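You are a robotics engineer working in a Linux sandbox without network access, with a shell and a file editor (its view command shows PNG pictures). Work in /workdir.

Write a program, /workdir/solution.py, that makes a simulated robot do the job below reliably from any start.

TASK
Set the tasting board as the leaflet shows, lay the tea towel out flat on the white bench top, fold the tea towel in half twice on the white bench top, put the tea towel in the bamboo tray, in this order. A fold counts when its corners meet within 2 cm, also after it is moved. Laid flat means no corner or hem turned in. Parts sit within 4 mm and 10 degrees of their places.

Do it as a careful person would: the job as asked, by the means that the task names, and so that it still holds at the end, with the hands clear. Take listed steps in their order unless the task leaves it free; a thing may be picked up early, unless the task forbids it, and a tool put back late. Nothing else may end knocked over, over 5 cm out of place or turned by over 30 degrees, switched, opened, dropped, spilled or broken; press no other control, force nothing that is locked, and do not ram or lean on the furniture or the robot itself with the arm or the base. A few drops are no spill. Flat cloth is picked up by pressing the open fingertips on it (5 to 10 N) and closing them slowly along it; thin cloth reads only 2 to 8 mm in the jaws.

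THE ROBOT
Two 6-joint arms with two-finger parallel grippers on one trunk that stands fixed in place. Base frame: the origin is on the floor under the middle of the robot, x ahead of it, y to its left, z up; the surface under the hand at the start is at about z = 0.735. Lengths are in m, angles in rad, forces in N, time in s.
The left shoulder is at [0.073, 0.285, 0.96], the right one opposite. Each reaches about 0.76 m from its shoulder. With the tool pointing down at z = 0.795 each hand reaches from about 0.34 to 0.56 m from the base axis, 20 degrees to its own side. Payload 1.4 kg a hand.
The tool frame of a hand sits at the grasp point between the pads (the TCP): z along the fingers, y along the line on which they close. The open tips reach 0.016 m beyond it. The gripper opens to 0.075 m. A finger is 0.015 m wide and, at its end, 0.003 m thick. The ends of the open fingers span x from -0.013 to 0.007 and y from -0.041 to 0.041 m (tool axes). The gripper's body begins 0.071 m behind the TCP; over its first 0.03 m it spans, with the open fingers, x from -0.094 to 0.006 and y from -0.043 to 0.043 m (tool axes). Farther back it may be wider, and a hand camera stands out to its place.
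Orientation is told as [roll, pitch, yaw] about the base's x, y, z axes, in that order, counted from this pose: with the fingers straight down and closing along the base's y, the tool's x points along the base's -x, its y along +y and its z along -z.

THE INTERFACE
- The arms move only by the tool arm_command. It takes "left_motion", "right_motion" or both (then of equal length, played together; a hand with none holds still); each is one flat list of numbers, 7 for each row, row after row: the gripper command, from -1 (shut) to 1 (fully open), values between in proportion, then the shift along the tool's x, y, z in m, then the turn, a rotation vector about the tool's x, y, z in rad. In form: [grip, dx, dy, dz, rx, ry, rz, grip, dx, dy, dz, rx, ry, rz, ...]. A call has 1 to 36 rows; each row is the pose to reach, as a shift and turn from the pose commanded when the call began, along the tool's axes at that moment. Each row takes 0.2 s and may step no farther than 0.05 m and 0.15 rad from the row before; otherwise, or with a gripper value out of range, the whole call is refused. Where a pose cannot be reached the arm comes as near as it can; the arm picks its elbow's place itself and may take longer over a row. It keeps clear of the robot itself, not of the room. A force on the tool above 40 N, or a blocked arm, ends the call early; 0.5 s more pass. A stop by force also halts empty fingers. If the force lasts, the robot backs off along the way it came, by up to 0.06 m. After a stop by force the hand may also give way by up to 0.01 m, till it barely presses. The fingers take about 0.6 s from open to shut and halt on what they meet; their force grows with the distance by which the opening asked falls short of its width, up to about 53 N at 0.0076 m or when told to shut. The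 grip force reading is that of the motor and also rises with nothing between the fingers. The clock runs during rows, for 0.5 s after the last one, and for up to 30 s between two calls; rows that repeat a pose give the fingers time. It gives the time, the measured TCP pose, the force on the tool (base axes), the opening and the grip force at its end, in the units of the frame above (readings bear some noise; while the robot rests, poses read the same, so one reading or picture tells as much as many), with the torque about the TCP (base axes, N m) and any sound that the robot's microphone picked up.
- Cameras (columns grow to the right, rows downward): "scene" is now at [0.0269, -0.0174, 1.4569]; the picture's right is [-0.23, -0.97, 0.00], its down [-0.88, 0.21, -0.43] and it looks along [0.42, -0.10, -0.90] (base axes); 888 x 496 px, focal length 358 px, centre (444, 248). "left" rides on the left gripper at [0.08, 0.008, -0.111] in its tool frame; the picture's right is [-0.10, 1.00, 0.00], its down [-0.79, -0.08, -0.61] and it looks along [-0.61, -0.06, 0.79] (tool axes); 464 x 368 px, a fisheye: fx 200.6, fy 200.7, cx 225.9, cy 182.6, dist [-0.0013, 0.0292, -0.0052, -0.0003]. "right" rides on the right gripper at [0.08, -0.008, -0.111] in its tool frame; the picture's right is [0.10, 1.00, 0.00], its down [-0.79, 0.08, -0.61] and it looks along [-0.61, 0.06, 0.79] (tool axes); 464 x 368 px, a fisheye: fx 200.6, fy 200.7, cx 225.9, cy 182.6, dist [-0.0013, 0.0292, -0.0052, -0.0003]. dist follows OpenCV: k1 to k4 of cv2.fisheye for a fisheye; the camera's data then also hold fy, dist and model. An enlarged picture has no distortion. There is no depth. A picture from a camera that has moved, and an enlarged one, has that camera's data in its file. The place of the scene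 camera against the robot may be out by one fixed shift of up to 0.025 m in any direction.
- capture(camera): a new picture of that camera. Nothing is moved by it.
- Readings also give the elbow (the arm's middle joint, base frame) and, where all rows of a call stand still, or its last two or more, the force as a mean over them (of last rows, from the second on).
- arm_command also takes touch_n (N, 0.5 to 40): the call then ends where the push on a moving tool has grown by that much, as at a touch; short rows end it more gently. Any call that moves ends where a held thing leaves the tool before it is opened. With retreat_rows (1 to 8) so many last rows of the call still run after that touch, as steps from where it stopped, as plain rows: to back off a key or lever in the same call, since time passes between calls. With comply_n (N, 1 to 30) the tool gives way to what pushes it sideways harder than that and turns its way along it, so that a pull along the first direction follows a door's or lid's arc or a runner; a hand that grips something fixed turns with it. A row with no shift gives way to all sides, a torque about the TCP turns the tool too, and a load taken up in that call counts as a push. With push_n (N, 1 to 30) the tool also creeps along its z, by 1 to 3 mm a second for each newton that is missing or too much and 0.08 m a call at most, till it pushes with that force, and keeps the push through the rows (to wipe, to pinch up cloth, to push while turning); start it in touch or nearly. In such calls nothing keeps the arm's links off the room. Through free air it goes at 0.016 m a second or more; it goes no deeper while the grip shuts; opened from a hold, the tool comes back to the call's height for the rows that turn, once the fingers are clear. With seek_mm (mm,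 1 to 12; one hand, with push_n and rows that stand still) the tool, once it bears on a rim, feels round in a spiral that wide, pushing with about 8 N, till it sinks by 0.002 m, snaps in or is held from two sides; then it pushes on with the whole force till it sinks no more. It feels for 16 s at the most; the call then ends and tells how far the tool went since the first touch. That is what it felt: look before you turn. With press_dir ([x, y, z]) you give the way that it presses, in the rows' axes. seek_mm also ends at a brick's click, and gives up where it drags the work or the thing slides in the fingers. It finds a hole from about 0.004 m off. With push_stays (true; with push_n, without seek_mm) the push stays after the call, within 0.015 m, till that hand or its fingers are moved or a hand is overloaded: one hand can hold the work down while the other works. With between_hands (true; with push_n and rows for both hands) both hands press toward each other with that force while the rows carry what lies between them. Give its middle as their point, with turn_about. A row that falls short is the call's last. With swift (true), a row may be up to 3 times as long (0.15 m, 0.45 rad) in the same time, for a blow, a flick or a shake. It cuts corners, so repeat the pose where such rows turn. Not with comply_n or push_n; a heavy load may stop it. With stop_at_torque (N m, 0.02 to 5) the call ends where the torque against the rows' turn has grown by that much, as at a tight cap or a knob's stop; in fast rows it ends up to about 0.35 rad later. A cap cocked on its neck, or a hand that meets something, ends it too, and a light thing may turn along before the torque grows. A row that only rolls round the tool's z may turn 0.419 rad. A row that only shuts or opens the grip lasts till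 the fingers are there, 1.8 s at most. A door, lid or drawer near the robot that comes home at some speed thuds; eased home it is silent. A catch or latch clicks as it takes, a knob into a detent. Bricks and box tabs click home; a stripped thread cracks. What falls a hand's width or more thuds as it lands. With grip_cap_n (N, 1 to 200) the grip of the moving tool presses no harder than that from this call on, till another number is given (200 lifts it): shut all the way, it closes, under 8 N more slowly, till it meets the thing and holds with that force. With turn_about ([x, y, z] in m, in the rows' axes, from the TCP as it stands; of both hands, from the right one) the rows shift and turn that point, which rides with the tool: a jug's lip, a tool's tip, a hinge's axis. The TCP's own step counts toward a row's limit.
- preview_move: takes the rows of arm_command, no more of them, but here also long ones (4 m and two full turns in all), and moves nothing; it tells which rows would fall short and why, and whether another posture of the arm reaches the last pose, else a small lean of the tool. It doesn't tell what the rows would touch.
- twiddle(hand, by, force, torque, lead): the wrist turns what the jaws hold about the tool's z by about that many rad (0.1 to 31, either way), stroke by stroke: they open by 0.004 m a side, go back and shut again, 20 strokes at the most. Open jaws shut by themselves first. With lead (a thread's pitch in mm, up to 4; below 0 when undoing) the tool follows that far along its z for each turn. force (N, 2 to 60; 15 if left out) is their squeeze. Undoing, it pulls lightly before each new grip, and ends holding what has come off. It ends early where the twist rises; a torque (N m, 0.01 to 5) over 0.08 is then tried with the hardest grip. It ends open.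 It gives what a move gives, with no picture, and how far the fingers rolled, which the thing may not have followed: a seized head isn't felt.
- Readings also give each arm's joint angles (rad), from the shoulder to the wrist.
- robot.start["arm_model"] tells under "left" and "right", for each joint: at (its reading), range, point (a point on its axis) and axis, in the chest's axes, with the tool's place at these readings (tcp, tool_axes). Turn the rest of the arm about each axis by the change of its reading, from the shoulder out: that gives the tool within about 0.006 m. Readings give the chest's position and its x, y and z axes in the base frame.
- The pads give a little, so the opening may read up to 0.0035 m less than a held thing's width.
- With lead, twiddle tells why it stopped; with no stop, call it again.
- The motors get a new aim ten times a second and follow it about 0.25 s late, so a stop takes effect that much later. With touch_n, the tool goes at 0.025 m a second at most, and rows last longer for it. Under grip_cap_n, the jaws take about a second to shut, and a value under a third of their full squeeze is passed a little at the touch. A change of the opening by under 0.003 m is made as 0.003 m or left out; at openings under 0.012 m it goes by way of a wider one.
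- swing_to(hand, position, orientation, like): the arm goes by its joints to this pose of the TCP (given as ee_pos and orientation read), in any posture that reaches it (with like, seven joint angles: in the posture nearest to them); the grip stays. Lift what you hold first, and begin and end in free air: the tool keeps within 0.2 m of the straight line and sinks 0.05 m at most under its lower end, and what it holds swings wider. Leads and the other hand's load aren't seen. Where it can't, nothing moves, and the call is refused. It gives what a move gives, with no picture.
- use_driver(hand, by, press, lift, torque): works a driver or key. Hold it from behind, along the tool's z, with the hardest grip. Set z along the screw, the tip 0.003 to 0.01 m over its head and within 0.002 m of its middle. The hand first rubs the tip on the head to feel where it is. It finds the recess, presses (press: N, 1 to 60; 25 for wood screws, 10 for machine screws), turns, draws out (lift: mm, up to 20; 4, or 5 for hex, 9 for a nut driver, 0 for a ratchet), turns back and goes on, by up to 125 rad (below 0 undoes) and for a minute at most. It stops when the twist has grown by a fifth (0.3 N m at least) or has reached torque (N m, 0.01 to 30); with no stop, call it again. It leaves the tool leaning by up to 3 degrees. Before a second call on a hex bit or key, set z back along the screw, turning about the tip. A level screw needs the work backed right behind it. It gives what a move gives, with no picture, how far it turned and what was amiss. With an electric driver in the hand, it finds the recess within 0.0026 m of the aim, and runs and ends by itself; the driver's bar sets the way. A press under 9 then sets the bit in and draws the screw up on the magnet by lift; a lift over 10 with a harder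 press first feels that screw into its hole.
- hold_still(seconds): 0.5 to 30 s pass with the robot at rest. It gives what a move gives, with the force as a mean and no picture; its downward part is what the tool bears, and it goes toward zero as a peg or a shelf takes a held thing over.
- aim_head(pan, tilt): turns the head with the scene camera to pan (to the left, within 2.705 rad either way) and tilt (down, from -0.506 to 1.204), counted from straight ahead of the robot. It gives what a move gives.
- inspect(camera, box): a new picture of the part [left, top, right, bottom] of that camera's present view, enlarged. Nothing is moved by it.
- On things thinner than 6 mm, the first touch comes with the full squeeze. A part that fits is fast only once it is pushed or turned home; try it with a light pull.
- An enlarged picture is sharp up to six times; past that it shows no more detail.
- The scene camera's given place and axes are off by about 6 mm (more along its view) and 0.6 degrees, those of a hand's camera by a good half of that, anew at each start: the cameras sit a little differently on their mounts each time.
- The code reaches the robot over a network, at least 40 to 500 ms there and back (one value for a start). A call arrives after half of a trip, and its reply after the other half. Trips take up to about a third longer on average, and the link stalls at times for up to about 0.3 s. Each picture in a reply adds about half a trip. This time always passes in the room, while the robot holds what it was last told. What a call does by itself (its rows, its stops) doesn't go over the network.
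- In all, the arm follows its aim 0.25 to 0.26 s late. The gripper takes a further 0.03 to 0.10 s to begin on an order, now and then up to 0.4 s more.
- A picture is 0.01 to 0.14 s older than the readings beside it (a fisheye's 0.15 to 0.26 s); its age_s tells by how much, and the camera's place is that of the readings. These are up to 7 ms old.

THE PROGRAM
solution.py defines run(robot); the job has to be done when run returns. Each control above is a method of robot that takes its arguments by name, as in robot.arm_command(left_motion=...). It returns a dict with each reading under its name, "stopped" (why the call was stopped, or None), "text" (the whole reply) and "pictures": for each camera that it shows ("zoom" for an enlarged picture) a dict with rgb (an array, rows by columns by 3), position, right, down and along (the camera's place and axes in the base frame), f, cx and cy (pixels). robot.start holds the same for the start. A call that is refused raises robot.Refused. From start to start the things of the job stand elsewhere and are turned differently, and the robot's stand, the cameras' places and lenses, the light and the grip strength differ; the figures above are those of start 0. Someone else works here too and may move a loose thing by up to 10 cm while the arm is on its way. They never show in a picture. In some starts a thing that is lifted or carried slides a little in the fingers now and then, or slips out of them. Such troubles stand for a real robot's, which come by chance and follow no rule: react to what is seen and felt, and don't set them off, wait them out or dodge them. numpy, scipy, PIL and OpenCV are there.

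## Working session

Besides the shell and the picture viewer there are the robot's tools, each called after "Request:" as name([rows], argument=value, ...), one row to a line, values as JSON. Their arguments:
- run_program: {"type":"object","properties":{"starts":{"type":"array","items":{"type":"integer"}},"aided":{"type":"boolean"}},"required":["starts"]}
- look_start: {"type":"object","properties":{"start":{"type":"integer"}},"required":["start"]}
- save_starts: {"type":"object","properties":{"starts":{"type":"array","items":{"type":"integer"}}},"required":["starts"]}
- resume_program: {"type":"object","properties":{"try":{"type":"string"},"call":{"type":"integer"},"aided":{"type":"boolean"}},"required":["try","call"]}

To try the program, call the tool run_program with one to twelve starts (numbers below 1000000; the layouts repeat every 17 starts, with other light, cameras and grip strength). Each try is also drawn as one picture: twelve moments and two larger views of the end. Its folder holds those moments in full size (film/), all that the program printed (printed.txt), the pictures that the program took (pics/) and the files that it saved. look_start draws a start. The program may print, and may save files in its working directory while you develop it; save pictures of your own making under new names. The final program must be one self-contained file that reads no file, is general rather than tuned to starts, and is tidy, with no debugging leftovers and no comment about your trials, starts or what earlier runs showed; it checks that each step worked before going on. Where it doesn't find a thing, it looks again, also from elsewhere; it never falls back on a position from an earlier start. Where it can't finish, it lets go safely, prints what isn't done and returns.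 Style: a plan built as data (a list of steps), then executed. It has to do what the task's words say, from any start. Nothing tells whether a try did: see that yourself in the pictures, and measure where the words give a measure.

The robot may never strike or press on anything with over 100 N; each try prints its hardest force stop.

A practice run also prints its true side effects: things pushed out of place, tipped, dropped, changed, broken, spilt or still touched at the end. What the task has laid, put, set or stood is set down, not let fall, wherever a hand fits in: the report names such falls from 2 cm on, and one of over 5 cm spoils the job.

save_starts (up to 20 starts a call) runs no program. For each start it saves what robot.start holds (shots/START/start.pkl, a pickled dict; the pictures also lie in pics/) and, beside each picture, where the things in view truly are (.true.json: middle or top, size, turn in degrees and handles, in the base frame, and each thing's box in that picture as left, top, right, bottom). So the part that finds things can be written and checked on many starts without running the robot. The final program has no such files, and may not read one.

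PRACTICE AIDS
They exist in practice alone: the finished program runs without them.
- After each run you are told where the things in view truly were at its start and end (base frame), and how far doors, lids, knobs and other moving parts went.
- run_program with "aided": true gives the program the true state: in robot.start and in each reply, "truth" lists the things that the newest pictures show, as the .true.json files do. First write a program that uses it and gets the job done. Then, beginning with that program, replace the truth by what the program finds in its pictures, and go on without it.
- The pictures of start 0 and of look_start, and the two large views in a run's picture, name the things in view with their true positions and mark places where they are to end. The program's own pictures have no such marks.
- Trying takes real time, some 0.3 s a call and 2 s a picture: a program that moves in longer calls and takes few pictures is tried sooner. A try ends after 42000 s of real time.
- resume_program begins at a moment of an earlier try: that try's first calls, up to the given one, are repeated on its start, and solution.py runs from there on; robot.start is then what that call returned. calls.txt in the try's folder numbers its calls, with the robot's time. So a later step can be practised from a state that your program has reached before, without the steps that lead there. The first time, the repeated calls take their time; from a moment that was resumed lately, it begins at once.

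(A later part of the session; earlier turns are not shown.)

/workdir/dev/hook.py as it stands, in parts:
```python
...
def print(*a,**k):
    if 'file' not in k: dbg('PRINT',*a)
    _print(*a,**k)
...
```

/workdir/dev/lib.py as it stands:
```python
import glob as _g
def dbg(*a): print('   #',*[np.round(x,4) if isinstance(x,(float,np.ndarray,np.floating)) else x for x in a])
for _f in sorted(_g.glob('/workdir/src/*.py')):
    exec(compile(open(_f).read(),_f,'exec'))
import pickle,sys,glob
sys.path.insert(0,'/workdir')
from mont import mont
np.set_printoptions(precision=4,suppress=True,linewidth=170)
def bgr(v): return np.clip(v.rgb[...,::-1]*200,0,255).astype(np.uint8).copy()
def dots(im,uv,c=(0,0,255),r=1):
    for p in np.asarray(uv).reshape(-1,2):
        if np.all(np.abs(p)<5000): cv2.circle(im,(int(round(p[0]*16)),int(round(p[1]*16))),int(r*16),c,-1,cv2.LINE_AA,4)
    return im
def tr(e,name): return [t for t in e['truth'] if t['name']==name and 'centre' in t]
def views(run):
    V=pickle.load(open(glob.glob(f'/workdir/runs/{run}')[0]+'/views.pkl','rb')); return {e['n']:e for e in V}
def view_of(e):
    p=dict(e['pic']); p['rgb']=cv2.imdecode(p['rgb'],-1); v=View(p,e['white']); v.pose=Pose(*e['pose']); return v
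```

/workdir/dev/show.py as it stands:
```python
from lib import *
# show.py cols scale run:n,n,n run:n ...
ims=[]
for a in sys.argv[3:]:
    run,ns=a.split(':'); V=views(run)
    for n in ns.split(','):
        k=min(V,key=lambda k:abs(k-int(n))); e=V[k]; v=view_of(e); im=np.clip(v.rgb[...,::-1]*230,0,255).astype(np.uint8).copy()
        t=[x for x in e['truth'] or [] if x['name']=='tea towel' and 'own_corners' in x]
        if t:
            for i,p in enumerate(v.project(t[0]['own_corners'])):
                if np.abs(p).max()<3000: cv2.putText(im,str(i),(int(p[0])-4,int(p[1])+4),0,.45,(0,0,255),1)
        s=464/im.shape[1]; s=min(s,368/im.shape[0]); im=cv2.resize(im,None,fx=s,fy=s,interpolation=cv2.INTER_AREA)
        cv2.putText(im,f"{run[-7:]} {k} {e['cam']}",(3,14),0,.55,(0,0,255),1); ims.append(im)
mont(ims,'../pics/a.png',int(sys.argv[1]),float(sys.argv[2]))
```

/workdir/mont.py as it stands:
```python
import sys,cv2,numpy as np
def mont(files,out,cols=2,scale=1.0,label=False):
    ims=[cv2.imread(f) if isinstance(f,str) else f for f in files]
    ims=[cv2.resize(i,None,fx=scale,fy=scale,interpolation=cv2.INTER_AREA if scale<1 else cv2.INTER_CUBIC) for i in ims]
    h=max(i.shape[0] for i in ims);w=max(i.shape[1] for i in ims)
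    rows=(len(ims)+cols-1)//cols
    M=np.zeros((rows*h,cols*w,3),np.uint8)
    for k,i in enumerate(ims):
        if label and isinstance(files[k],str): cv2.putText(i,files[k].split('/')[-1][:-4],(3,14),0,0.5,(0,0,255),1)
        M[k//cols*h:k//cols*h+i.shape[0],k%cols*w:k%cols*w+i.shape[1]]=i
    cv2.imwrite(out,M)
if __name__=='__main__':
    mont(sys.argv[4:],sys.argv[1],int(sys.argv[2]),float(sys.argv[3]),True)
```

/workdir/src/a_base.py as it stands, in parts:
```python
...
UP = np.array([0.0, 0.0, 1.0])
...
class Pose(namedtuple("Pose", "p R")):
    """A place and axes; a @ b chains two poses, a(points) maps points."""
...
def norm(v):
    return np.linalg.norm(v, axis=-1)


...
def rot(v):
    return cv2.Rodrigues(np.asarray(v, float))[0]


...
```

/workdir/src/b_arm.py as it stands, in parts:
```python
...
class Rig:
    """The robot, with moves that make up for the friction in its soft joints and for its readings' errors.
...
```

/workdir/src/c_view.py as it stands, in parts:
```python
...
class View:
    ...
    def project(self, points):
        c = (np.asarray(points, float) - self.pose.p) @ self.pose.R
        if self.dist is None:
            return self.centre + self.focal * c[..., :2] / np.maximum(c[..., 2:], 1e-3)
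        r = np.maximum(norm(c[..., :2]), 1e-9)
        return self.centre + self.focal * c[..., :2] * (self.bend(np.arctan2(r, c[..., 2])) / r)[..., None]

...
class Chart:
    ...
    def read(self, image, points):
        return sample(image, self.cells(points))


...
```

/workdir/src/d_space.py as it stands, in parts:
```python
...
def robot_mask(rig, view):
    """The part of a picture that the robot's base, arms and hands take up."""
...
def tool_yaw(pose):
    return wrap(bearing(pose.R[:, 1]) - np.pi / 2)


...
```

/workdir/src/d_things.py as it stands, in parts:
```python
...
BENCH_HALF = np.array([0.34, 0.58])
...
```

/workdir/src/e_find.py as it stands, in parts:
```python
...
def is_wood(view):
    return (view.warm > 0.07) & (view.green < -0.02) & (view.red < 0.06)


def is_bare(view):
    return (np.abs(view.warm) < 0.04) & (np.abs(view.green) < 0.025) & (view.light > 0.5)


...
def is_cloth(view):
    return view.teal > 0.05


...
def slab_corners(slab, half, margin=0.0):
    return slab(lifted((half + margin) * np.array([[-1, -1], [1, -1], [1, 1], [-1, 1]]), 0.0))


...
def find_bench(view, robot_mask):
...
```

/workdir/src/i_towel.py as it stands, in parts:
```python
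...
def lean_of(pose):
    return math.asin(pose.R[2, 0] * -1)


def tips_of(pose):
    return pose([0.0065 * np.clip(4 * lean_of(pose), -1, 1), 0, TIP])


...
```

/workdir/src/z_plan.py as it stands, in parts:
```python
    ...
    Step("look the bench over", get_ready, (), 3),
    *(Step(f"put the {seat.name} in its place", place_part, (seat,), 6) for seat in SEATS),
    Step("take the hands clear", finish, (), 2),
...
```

View /workdir/pics/a.png

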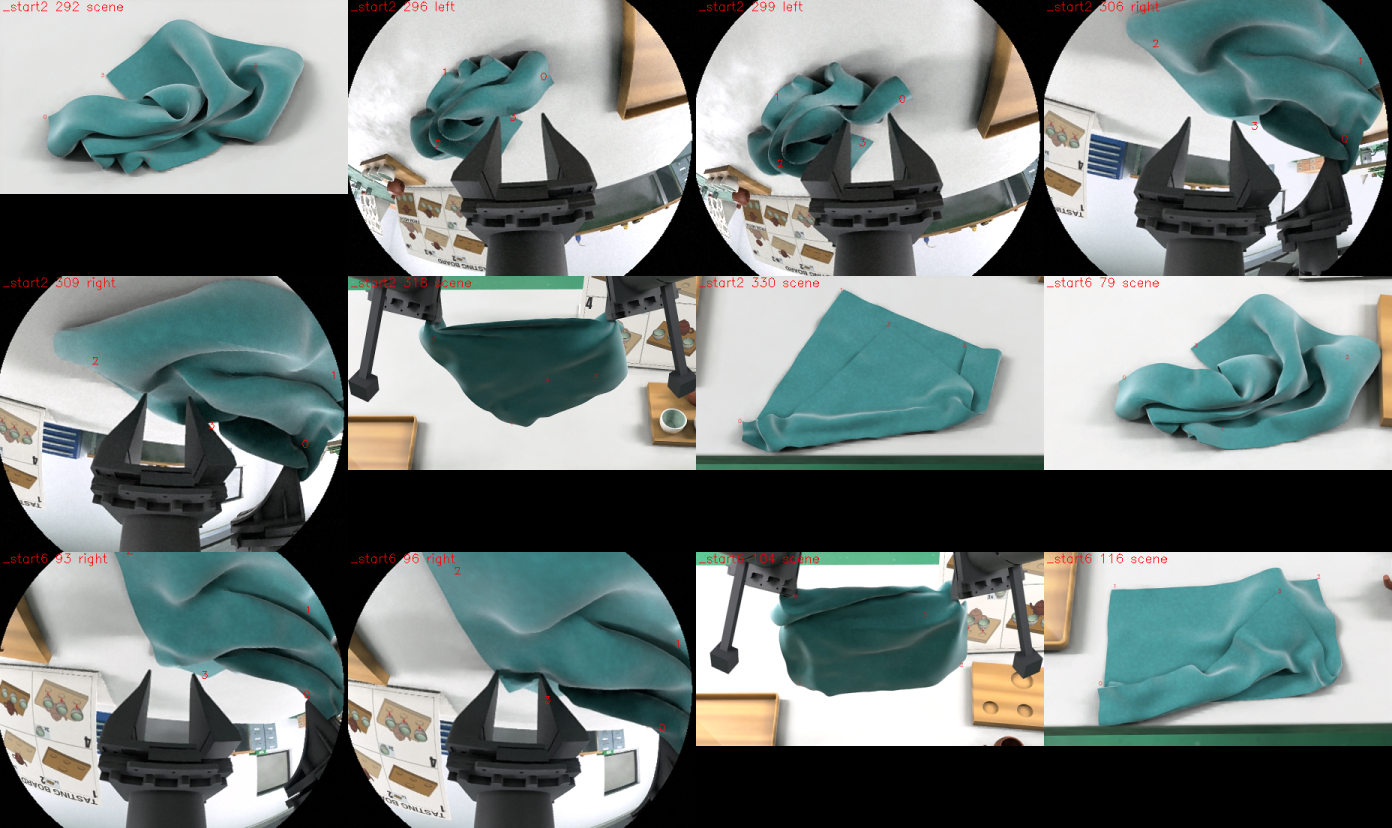

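```bash
cd /workdir/dev; cat > t9.py <<'E'
from lib import *
import re
for s in (2,4,5,6,9,10,16):
    V=views(f'010_start{s}'); L=open(f'../runs/010_start{s}/dbg.txt').read().split('\n')
    sh=np.array([float(x) for x in re.findall(r'-?\d+\.\d*',[l for l in L if ' shift ' in l][0].split('shift')[1])])
    print('==',s,sh)
    for i,l in enumerate(L):
        if ' pressed ' in l and ' pinched ' in L[i+1]:
            n=int(l.split()[0]); h=l.split()[3]; e=V[n]; tool=Pose(*e['tools'][h]); t=tips_of(tool)[:2]-sh
            tw=[x for x in e['truth'] if x['name']=='tea towel' and 'own_corners' in x]
            if not tw: print(n,h,'no truth',L[i+1].split()[-1]); continue
            C=np.array(tw[0]['own_corners'])[:,:2]; d=norm(C-t); k=d.argmin()
            print(n,h,'corner',k,'in tool yaw frame',np.round((C[k]-t)@rot(UP*tool_yaw(tool))[:2,:2]*1e3),'lean',round(lean_of(tool),2),'w',L[i+1].split()[-1])
        if 'TRUE hung' in l or 'TRUE laid' in l: print('   ',l[11:150])
        if 'PRINT' in l and i>L.index([x for x in L if 'layout' in x][0]): print('   ',l[:110])
E
python3 t9.py
```

```text
== 2 [ 0.002 -0.005]
     292  265.9 PRINT open 0.31
299 left corner 0 in tool yaw frame [-14.  28.] lean 0.25 w 0.0024
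309 right corner 2 in tool yaw frame [-50. -60.] lean 0.61 w 0.0021
     TRUE hung 0.15 1.092 [[0.483, 0.12, 1.041], [0.476, 0.018, 0.854], [0.499, -0.115, 0.949], [0.503, -0.04, 0.936]] sides [0.213 0.165 0.076
     TRUE laid 0.48 0.775 [[0.313, 0.13, 0.737], [0.497, 0.026, 0.74], [0.408, -0.137, 0.738], [0.44, -0.037, 0.738]] sides [0.211 0.186 0.105 
     330  323.4 PRINT open 0.53
337 left corner 0 in tool yaw frame [-1. 10.] lean -0.01 w 0.0021
     340  341.6 PRINT spread swing_to was refused: it found no way there; nothing moved
     348  350.2 PRINT open 0.53
355 left corner 0 in tool yaw frame [ 7. 14.] lean -0.01 w 0.0035
365 right corner 3 in tool yaw frame [-11.  56.] lean 0.49 w 0.0
     367  379.1 PRINT spread missed
     376  390.4 PRINT open 0.53
== 4 [ 0.005 -0.008]
     613  557.2 PRINT open 0.31
620 left corner 0 in tool yaw frame [-18.  33.] lean 0.25 w 0.0
     622  569.7 PRINT spread missed
== 5 [ 0.    -0.009]
     460  398.0 PRINT open 0.3
471 left corner 0 in tool yaw frame [31. 35.] lean 0.0 w 0.0019
485 right corner 2 in tool yaw frame [-98.  27.] lean 0.62 w 0.0024
     TRUE hung 0.15 1.074 [[0.528, 0.191, 1.072], [0.505, 0.077, 0.813], [0.48, -0.116, 0.935], [0.52, -0.003, 0.98]] sides [0.284 0.23  0.128 
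     TRUE laid 0.65 0.775 [[0.35, 0.198, 0.747], [0.542, 0.092, 0.74], [0.389, -0.149, 0.768], [0.394, -0.005, 0.747]] sides [0.219 0.287 0.146
     506  466.6 PRINT open 0.72
513 left corner 1 in tool yaw frame [25. -0.] lean 0.24 w 0.0019
     516  480.8 PRINT spread no pinch
     524  489.6 PRINT open 0.72
531 left corner 0 in tool yaw frame [-23.   9.] lean -0.0 w 0.0022
541 right corner 1 in tool yaw frame [38. 37.] lean 0.62 w 0.0
     543  515.0 PRINT spread missed
     552  526.4 PRINT open 0.74
== 6 [-0.     0.003]
      79   44.3 PRINT open 0.31
86 left corner 0 in tool yaw frame [ 5. 12.] lean 0.62 w 0.0016
96 right corner 3 in tool yaw frame [75. 51.] lean 0.5 w 0.0016
     TRUE hung 0.17 1.088 [[0.502, 0.094, 1.057], [0.483, 0.109, 0.889], [0.512, -0.161, 0.902], [0.548, -0.093, 0.98]] sides [0.17  0.272 0.11
     TRUE laid 0.48 0.789 [[0.32, 0.094, 0.746], [0.436, 0.121, 0.736], [0.45, -0.143, 0.736], [0.408, -0.086, 0.777]] sides [0.119 0.264 0.082
     116  103.1 PRINT open 0.52
127 left corner 0 in tool yaw frame [-12.  12.] lean 0.0 w 0.0032
137 right corner 1 in tool yaw frame [184. 122.] lean 0.49 w 0.0
     139  139.0 PRINT spread missed
== 9 [0.014 0.004]
     490  390.9 PRINT open 0.31
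497 left corner 0 in tool yaw frame [-17.  33.] lean 0.12 w 0.0016
507 right corner 2 in tool yaw frame [-67. -28.] lean 0.5 w 0.0
     509  423.1 PRINT spread missed
     518  434.0 PRINT open 0.38
533 left corner 3 in tool yaw frame [ 2. 48.] lean 0.49 w 0.0022
543 right corner 2 in tool yaw frame [37. 37.] lean 0.25 w 0.0
     545  468.3 PRINT spread missed
== 10 [-0.     0.006]
      50   35.8 PRINT open 0.3
57 left corner 0 in tool yaw frame [-5. 43.] lean -0.0 w 0.0032
67 right corner 2 in tool yaw frame [-95. -25.] lean 0.62 w 0.0021
     TRUE hung 0.16 1.07 [[0.521, 0.18, 1.049], [0.525, 0.177, 0.877], [0.534, -0.079, 0.876], [0.52, -0.039, 0.995]] sides [0.172 0.256 0.126 
     TRUE laid 0.6 0.762 [[0.609, 0.182, 0.742], [0.454, 0.176, 0.736], [0.402, -0.086, 0.736], [0.526, -0.036, 0.737]] sides [0.155 0.267 0.13
      88   95.5 PRINT open 0.6
95 left corner 1 in tool yaw frame [-1.  0.] lean 0.0 w 0.0024
105 right corner 2 in tool yaw frame [-51. -26.] lean -0.0 w 0.0
     107  126.6 PRINT spread missed
     116  138.2 PRINT open 0.65
123 left corner 1 in tool yaw frame [4. 5.] lean -0.0 w 0.003
     135  169.4 PRINT spread stopped in row 2 (right hand): the held thing left the tool; the commanded pose is no
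     144  181.0 PRINT open 0.65
== 16 [-0.004  0.004]
     447  272.4 PRINT open 0.34
454 left corner 0 in tool yaw frame [ 5. 26.] lean -0.0 w 0.0041
464 right corner 3 in tool yaw frame [77. 41.] lean 0.61 w 0.0017
     TRUE hung 0.15 1.096 [[0.504, 0.121, 1.07], [0.547, 0.1, 0.889], [0.522, -0.166, 0.905], [0.508, -0.081, 0.994]] sides [0.187 0.268 0.124 
     TRUE laid 0.64 0.765 [[0.361, 0.118, 0.744], [0.57, 0.052, 0.737], [0.462, -0.221, 0.736], [0.416, -0.115, 0.738]] sides [0.219 0.294 0.11
     486  327.9 PRINT open 0.68
     486  327.9 PRINT spread swing_to was refused: it found no way there; nothing moved
     491  331.2 PRINT open 0.68
502 left corner 1 in tool yaw frame [ 5. 14.] lean 0.61 w 0.002
     514  369.7 PRINT spread stopped in row 1 (right hand): the held thing left the tool; the commanded pose is no
     523  380.0 PRINT open 0.64
```

```bash
cd /workdir/runs; head -8 010_start6/dbg.txt | cut -c1-200; head -6 010_start10/dbg.txt | cut -c1-200; for s in 2 3 4 5 9 16; do echo == $s; grep -E "PLACED|PRINT put|grasp [a-z]" 010_start$s/dbg.txt | cut -c1-120 | sed 's/put the//; s/in its place//'; done
```

```text
   7    5.1 not a cup [0.222 0.422] 0.0703
   8    5.1 not a cup [0.222 0.374] 0.0938
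   9    5.1 not a cup [0.222 0.464] 0.0
  10    5.1 not a cup [0.218 0.314] 0.1641
  11    5.1 not a cup [-0.062  0.514] 0.0
  12    5.1 not a cup [0.004 0.512] 0.0
  13    5.1 not a cup [0.186 0.272] 0.0
  14    5.1 not a cup [0.216 0.504] 0.0625
   6    5.0 not a cup [0.132 0.564] 0.0859
   7    5.0 not a cup [0.012 0.524] 0.0
   8    5.0 not a cup [0.014 0.564] 0.0
   9    5.0 not a cup [0.134 0.604] 0.0
   9    5.0 survey [ 0.477 -0.23   0.751] -99.3958 []
  10    5.0 shift [-0.     0.006]
== 2
  18    4.8 grasp teapot 0.4366 right 0.62 -1.4064 -1.1089 None
  71   57.8 PLACED teapot [-0.451 -0.045  0.352] 0.8423 0.6365
  79   61.8 grasp lid 0.4757 right 0.5 0.3491 -0.0614 None
 121  103.6 PLACED lid [-0.09   1.122  0.279] 0.3616 0.0
 128  107.1 grasp cup 1 0.9498 right 0.0 5.7596 1.6839 None
 133  113.0 PRINT  cup 1 : the hand's camera doesn't show the cup clearly
 141  117.2 grasp cup 1 0.9498 right 0.0 5.7596 1.6838 None
 182  158.8 PLACED cup 1 [ 0.225 -0.328 -1.956] 0.5376 0.0
 188  162.8 grasp cup 2 0.7275 right 0.0 5.5851 4.3018 None
 225  199.8 PLACED cup 2 [ 0.41  -0.862 -1.489] 0.1722 0.0
 230  203.4 grasp cup 3 0.9538 right 0.0 0.6981 4.4762 None
 279  253.0 PLACED cup 3 [-0.771 -1.314 -2.061] 0.5471 0.0
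== 3
  16    5.3 grasp teapot 0.5448 right 0.5 1.2125 1.1085 None
  65   71.8 PLACED teapot [ 0.425 -0.479 -0.016] 0.5049 0.1687
  72   76.8 grasp lid 0.5649 right 0.38 6.1086 0.0615 None
 109  122.8 PLACED lid [ 0.433 -0.22   0.043] 0.4212 0.0
 115  127.6 grasp cup 1 0.9728 right 0.12 0.0 0.236 None
 164  186.6 PLACED cup 1 [ 2.051 -2.172  4.284] 2.0039 0.0
 164  186.6 PRINT  cup 1 : the cup doesn't sit right
 171  192.7 grasp cup 1 0.9724 right 0.12 0.1746 0.2349 None
 208  237.1 PLACED cup 1 [ 3.653 -2.811  4.086] 3.3837 0.0
 208  237.1 PRINT  cup 1 : the cup doesn't sit right
 215  243.7 grasp cup 1 0.9725 right 0.12 0.1746 0.2351 None
 271  309.3 PLACED cup 1 [-0.171  0.118  2.241] 2.757 0.0
 276  314.3 grasp cup 2 0.6991 right 0.0 0.3491 1.8062 None
 321  370.5 PLACED cup 2 [ 0.3    1.435 -1.692] 0.5188 0.0
 325  375.5 PRINT  cup 3 : no loose cup is in view
 327  375.5 PRINT  cup 3 : no loose cup is in view
 329  375.5 PRINT  cup 3 : no loose cup is in view
== 4
  30    5.1 grasp teapot 0.8043 right 0.0 1.4716 1.3531 None
 104   88.1 PLACED teapot [ 0.447  0.39  -0.743] 0.1915 0.3246
 118   92.3 grasp lid 0.7221 right 0.0 5.7596 -1.6144 None
 164  144.1 PLACED lid [0.794 1.322 1.036] 0.4181 0.0
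 178  148.0 grasp cup 1 0.9997 right 0.0 0.1746 0.1309 None
 215  188.3 PLACED cup 1 [ 0.976 -0.136  4.064] 2.0687 0.0
 215  188.3 PRINT  cup 1 : the cup doesn't sit right
 229  193.8 grasp cup 1 0.9992 right 0.0 0.1746 0.1304 None
 318  284.2 PLACED cup 1 [-0.308  0.638 -0.942] 0.4167 0.0
 330  288.5 grasp cup 2 0.7479 right 0.0 0.5236 1.7014 None
 367  331.0 PLACED cup 2 [ 0.621 -0.386 -1.577] 0.3667 0.0
 378  335.2 grasp cup 3 0.9777 right 0.0 5.5851 -0.9176 None
 427  386.2 PLACED cup 3 [-4.792 -3.579  3.606] 4.7893 0.0
 427  386.2 PRINT  cup 3 : the cup doesn't sit right
 440  391.2 grasp cup 3 0.9736 right 0.0 5.236 -0.9171 None
 521  474.4 PRINT  cup 3 : the cup doesn't go into its place
 543  489.1 grasp cup 3 0.9777 right 0.0 6.1087 -0.9177 None
 592  539.8 PLACED cup 3 [-4.445 -2.885  3.617] 4.797 0.0
 592  539.8 PRINT  cup 3 : the cup doesn't sit right
== 5
  16    4.8 grasp teapot 0.7933 right 0.0 1.62 -1.5983 None
  68   62.2 PLACED teapot [ 0.143  0.763 -0.024] 0.6466 0.1907
  75   66.0 grasp lid 0.7688 right 0.0 -0.0 0.1471 None
 116  103.4 PLACED lid [0.854 0.512 0.77 ] 0.2059 0.0
 122  106.9 grasp cup 1 0.9922 right 0.0 5.9341 0.3216 None
 124  111.4 PRINT  cup 1 : right hand out of reach, approached as far as the arm can: row 3 (row 3: t
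 132  116.2 grasp cup 1 0.9921 right 0.0 0.1745 0.3216 None
 145  127.4 PRINT  cup 1 : the hand's camera doesn't show the cup clearly
 152  132.2 grasp cup 1 0.9817 right 0.0 5.5851 0.3217 None
 197  174.4 PLACED cup 1 [ 1.401 -2.616  3.993] 1.045 0.0
 197  174.4 PRINT  cup 1 : the cup doesn't sit right
 204  179.3 grasp cup 2 0.9679 right 0.12 0.3491 -0.028 None
 245  216.2 PLACED cup 2 [ 0.461 -1.889  3.081] 1.7431 0.0
 245  216.2 PRINT  cup 2 : the cup doesn't sit right
 252  220.7 grasp cup 2 0.9679 right 0.12 0.1745 -0.0277 None
 314  274.1 PLACED cup 2 [-0.644  0.771  3.616] 2.2436 0.0
 314  274.1 PRINT  cup 2 : the cup doesn't sit right
 321  278.8 grasp cup 2 0.9679 right 0.12 0.1745 -0.0269 None
 366  317.5 PLACED cup 2 [ 0.211 -2.39   3.942] 1.7309 0.0
 366  317.5 PRINT  cup 2 : the cup doesn't sit right
 373  322.0 grasp cup 3 0.9883 right 0.0 0.0 -0.3759 None
 446  385.9 PLACED cup 3 [-0.069 -0.943  2.457] 0.9765 0.0
== 9
  50    4.9 grasp teapot 0.7923 right 0.0 5.9316 1.5731 None
 110   82.6 PLACED teapot [ 0.82  0.1  -0.7 ] 0.2205 0.5045
 134   87.1 grasp lid 0.7258 right 0.0 5.7596 1.2243 None
 175  136.3 PLACED lid [ 0.838 -0.396  1.097] 0.3318 0.0
 198  140.0 grasp cup 1 0.9863 right 0.0 0.3491 0.3516 None
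 246  193.9 PLACED cup 1 [ 3.88  -1.492  4.596] 4.6277 0.0
 246  193.9 PRINT  cup 1 : the cup doesn't sit right
 270  198.9 grasp cup 1 0.9863 right 0.0 0.0 0.3517 None
 270  198.9 PRINT  cup 1 : swing_to was refused: it found no way there; nothing moved
 290  198.9 grasp cup 1 0.9863 right 0.0 0.3491 0.3516 None
 353  273.9 PLACED cup 1 [-0.326  0.41   2.417] 2.227 0.0
 374  278.2 grasp cup 2 0.9398 right 0.0 5.7596 4.0171 None
 419  331.2 PLACED cup 2 [ 0.369 -0.377 -1.07 ] 0.5035 0.0
 440  335.0 grasp cup 3 0.9912 right 0.0 5.5851 -0.6955 None
 477  377.6 PLACED cup 3 [ 0.896  1.145 -3.828] 1.1149 0.0
== 16
  60    5.3 grasp teapot 0.7863 right 0.0 0.4016 1.789 None
  78   33.2 PRINT  teapot : stopped in row 5 (right hand): the held thing left the tool; the commande
 108   37.4 grasp teapot 0.6997 right 0.12 -1.8664 -0.8289 None
 145   74.9 PLACED teapot [-0.037 -0.28   0.051] 0.5899 0.2331
 174   78.5 grasp lid 0.767 right 0.0 5.7596 -0.131 None
 223  123.7 PLACED lid [ 0.626 -0.502  0.737] 0.4023 0.0
 252  126.8 grasp cup 1 0.9891 right 0.0 6.1087 -0.48 None
 297  168.4 PLACED cup 1 [ 0.494 -0.473 -0.94 ] 0.6012 0.0
 324  171.7 grasp cup 2 0.9472 right 0.0 0.1746 4.233 None
 365  215.6 PLACED cup 2 [ 0.972  0.603 -1.145] 0.2844 0.0
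 393  218.8 grasp cup 3 0.9988 right 0.0 0.6981 -0.4788 None
 434  260.9 PLACED cup 3 [0.865 0.029 0.138] 1.5513 0.0
```

```bash
cd /workdir/runs; awk '$1>=130 && $1<=164' 010_start3/dbg.txt | cut -c1-110 | grep -v shares; echo; awk '$1>=395 && $1<=427' 010_start4/dbg.txt | cut -c1-110| grep -v shares; awk '$1>=128 && $1<=133' 010_start2/dbg.txt | cut -c1-110;  awk '$1>=132 && $1<=145' 010_start5/dbg.txt | cut -c1-110; awk '$1>=72 && $1<=78' 010_start16/dbg.txt | cut -c1-110; grep survey 010_start6/dbg.txt | head -1 | cut -c1-200; cd ../dev; python3 show.py 4 0.7 010_start4:411,423,427 010_start2:133 010_start5:145 010_start6:5 010_start10:4 010_start16:74
```

```text
 132  147.9 part seen [-0.018 -0.869  0.192] [ 0.104 -0.103  0.   ]
 132  147.9 at grasp [-0.331  0.533  0.57 ]
 135  154.0 width 0.0472 16.0
 140  158.8 held [-0.127  0.173 -0.183] [-0.328 -0.226  0.036]
 140  158.8 slab seen [1.384 4.261 0.387] [0.182 0.037 0.364] 0.988
 140  158.8 seat False [-1.956 -3.486 25.076] 0.446 -0.4518
 144  163.4 held [ 0.287 -0.178  0.089] [ 0.042  0.039 -0.004]
 144  163.4 slab seen [-0.125 -2.73   0.172] [ 0.041 -0.04  -0.314] 0.9679
 144  163.4 seat False [-1.26   2.714 10.74 ] 0.2188 0.2503
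 148  167.9 held [-0.605 -1.835 -1.269] [ 2.204 -1.714 -0.261]
 148  167.9 slab seen [-0.02   0.121 -0.306] [-0.023  0.028  0.035] 0.9697
 148  167.9 seat False [ 3.653 -1.722 12.616] 3.1265 0.1419
 152  172.6 held [ 0.146 -0.25  -0.143] [-0.012  0.195  0.008]
 152  172.6 slab seen [-0.393 -0.103 -0.176] [ 0.006 -0.039 -0.011] 0.974
 152  172.6 seat False [-1.513 -0.11   7.098] 0.6277 0.0526
 156  177.1 held [-0.063  0.061 -0.242] [ 0.159 -0.046 -0.015]
 156  177.1 slab seen [0.169 0.107 0.041] [-0.015  0.056  0.025] 0.9737
 156  177.1 seat False [ 0.517 -0.436 11.11 ] 0.4239 0.0095
 159  181.8 slab seen [-0.213  0.101 -0.165] [ 0.021 -0.013 -0.038] 0.9868
 159  181.8 seat True [ 0.266 -0.502  1.054] 0.3416 0.0568
 163  186.6 slab seen [0.545 0.159 1.038] [-0.031 -0.063  0.038] 0.975
 164  186.6 PLACED cup 1 [ 2.051 -2.172  4.284] 2.0039 0.0
 164  186.6 PRINT put the cup 1 in its place: the cup doesn't sit right

 395  353.1 part seen [-0.003  0.113 -0.301] [ 0.053 -0.088 -0.   ]
 395  353.1 at grasp [ 0.384  0.258 -1.176]
 398  358.0 width 0.0467 17.6
 403  363.2 held [ 0.103  0.35  -0.448] [-0.015  0.025 -0.   ]
 403  363.2 slab seen [-0.274 -0.271 -0.659] [-0.399  0.924  0.253] 0.75
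 403  363.2 seat False [ 0.182  1.502 25.251] 1.1865 -0.2981
 407  367.4 held [-0.291 -0.042  0.15 ] [ 0.018 -0.018  0.   ]
 407  367.4 slab seen [-0.347 -2.877 -0.105] [ 0.289 -0.448 -0.151] 0.8636
 407  367.4 seat False [ 1.312  2.058 11.283] 0.607 0.1999
 411  371.1 held [ 0.054 -0.051  0.007] [-0.015 -0.041  0.   ]
 411  371.1 slab seen [-0.236  0.3    0.213] [-0.066 -0.046  0.005] 0.9206
 411  371.1 seat False [-0.833 -1.357  7.431] 0.3859 0.2344
 415  374.9 held [-0.127 -0.056 -0.407] [-0.073  0.058  0.   ]
 415  374.9 slab seen [ 0.111 -0.536 -0.22 ] [ 0.043 -0.048  0.001] 0.9242
 415  374.9 seat False [ 0.949  1.264 10.361] 0.2644 -0.1932
 419  378.6 held [-0.087  0.15  -0.055] [ 0.069 -0.045  0.   ]
 419  378.6 slab seen [0.174 0.01  0.298] [0.066 0.033 0.02 ] 0.9242
 419  378.6 seat False [-0.444  0.368  8.941] 0.0664 0.2083
 422  382.0 slab seen [-0.696  0.14  -0.138] [ 0.178  0.15  -0.146] 0.9375
 422  382.0 seat True [-0.147  0.118 -1.585] 0.2792 0.3485
 426  386.2 slab seen [1.038 0.352 0.17 ] [-0.599  0.029  0.132] 0.9444
 427  386.2 PLACED cup 3 [-4.792 -3.579  3.606] 4.7893 0.0
 427  386.2 PRINT put the cup 3 in its place: the cup doesn't sit right
 128  107.1 survey [ 0.579 -0.365  0.751] -93.5218 ['teapot', 'lid'] ('cup', [0.333, -0.428, 0.735]) ('cup', [
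 128  107.1 grasp cup 1 0.9498 right 0.0 5.7596 1.6839 None
 133  113.0 shares 0.0
 133  113.0 PRINT put the cup 1 in its place: the hand's camera doesn't show the cup clearly
 132  116.2 survey [ 0.454 -0.229  0.751] -91.5765 ['teapot', 'lid'] ('cup', [0.228, -0.315, 0.735]) ('cup', [
 132  116.2 grasp cup 1 0.9921 right 0.0 0.1745 0.3216 None
 137  122.1 shares 0.9297
 137  122.1 part seen [-1.334 -2.525 -2.988] [-0.296 -0.129 -0.   ]
 141  124.5 shares 0.9062
 141  124.5 part seen [-0.54  -0.508  0.346] [-0.064 -0.048 -0.   ]
 145  127.4 shares 0.3281
 145  127.4 PRINT put the cup 1 in its place: the hand's camera doesn't show the cup clearly
  73   26.2 shares 0.7143
  73   26.2 part seen [-0.466  0.509  0.259] [-0.133  0.218  1.146]
  73   26.2 at grasp [ 0.866 -0.187  0.84 ]
  76   29.8 width 0.0577 16.7
  78   33.2 PRINT put the teapot in its place: stopped in row 5 (right hand): the held thing left the tool; th
  16    5.1 survey [ 0.563 -0.32   0.751] -95.8605 [] ('cup', [0.395, -0.081, 0.735])
```

View /workdir/pics/a.png

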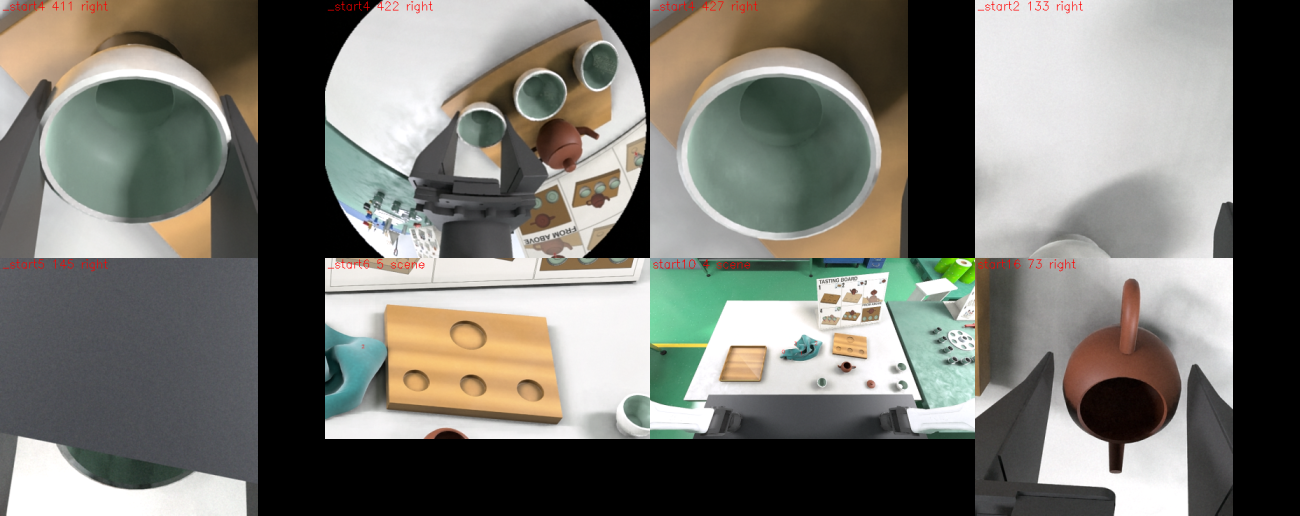

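```bash
cd /workdir/dev; cat > t10.py <<'E'
from lib import *
class R:
    def __init__(s,e): s.state=e['state']
    reading=Rig.reading; width=Rig.width
ims=[]
for s in (2,4,6,9,10,16):
    V=views(f'010_start{s}'); e=V[min(V)]; v=view_of(e); rm=robot_mask(R(e),v)
    b=find_bench(v,rm); T=[t for t in e['truth'] if t['name']=='white bench top'][0]
    print(s,b.p,np.degrees(b.yaw).round(1),T['top'],v.white)
    if s in(6,10,16):
        im=bgr(v); im[is_bare(v)&~rm]=(255,200,200); im[(v.green>0.03)&~is_cloth(v)&~rm]=(0,160,0); im[is_cloth(v)]=(200,200,0); im[is_wood(v)]=(0,128,255)
        cv2.polylines(im,[v.project(slab_corners(b,BENCH_HALF)).astype(np.int32)],True,(0,0,255),2); ims.append(im)
mont(ims,'../pics/a.png',3,0.5)
E
python3 t10.py
```

```text
2 [ 0.6061 -0.0021  0.735 ] 0.1 [0.62, -0.01, 0.735] [213.9976 223.089  219.4064]
4 [ 0.5631 -0.0289  0.735 ] -1.8 [0.57, -0.01, 0.735] [208.4315 214.7409 200.1987]
6 [ 0.5913 -0.0414  0.735 ] 0.1 [0.62, -0.06, 0.735] [215.3406 220.8136 215.541 ]
9 [ 0.556  -0.0568  0.735 ] -0.0 [0.57, -0.06, 0.735] [195.1236 222.5891 217.8951]
10 [0.5377 0.0695 0.735 ] 0.2 [0.52, 0.04, 0.735] [228.0578 222.1417 206.6719]
16 [0.5579 0.0045 0.735 ] -2.0 [0.57, -0.01, 0.735] [198.1309 212.0462 214.2591]
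```

View /workdir/pics/a.png

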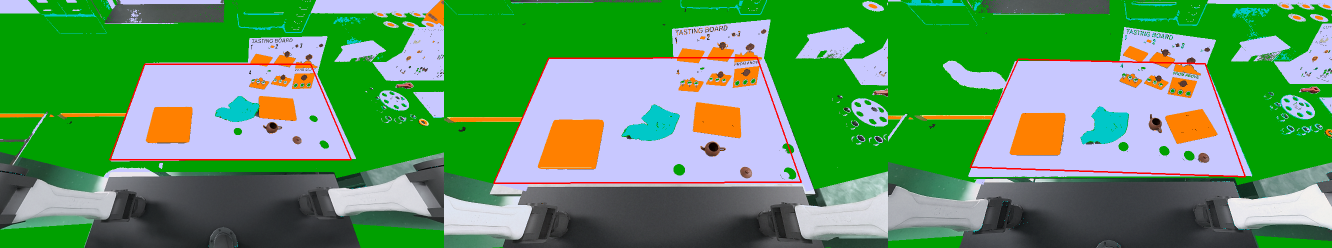

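```bash
cd /workdir; wc -l src/*.py dev/*.py; ls runs | tail -30
```

```text
   108 src/a_base.py
   244 src/b_arm.py
   266 src/c_view.py
    94 src/d_space.py
   117 src/d_things.py
   179 src/e_find.py
   173 src/f_world.py
   283 src/g_tea.py
    55 src/h_cloth.py
   115 src/i_towel.py
    55 src/z_plan.py
    11 dev/build.py
    32 dev/collect1.py
    13 dev/fitk.py
    29 dev/hook.py
    57 dev/k0.py
     4 dev/layouts.py
    18 dev/lib.py
    96 dev/rig0.py
    14 dev/show.py
    29 dev/t1.py
    13 dev/t10.py
    22 dev/t2.py
    34 dev/t3.py
     7 dev/t4.py
    12 dev/t5.py
    16 dev/t6.py
    23 dev/t7.py
    21 dev/t8.py
    15 dev/t9.py
   127 dev/x1.py
  2282 total
002_start0
003_start0
004_start3
005_start9
006_start10
006_start14
006_start9
007_start2
008_start17
008_start18
008_start19
008_start20
008_start22
008_start24
008_start25
008_start27
008_start28
008_start30
008_start32
008_start33
009_start3
010_start10
010_start16
010_start2
010_start3
010_start4
010_start5
010_start6
010_start9
```

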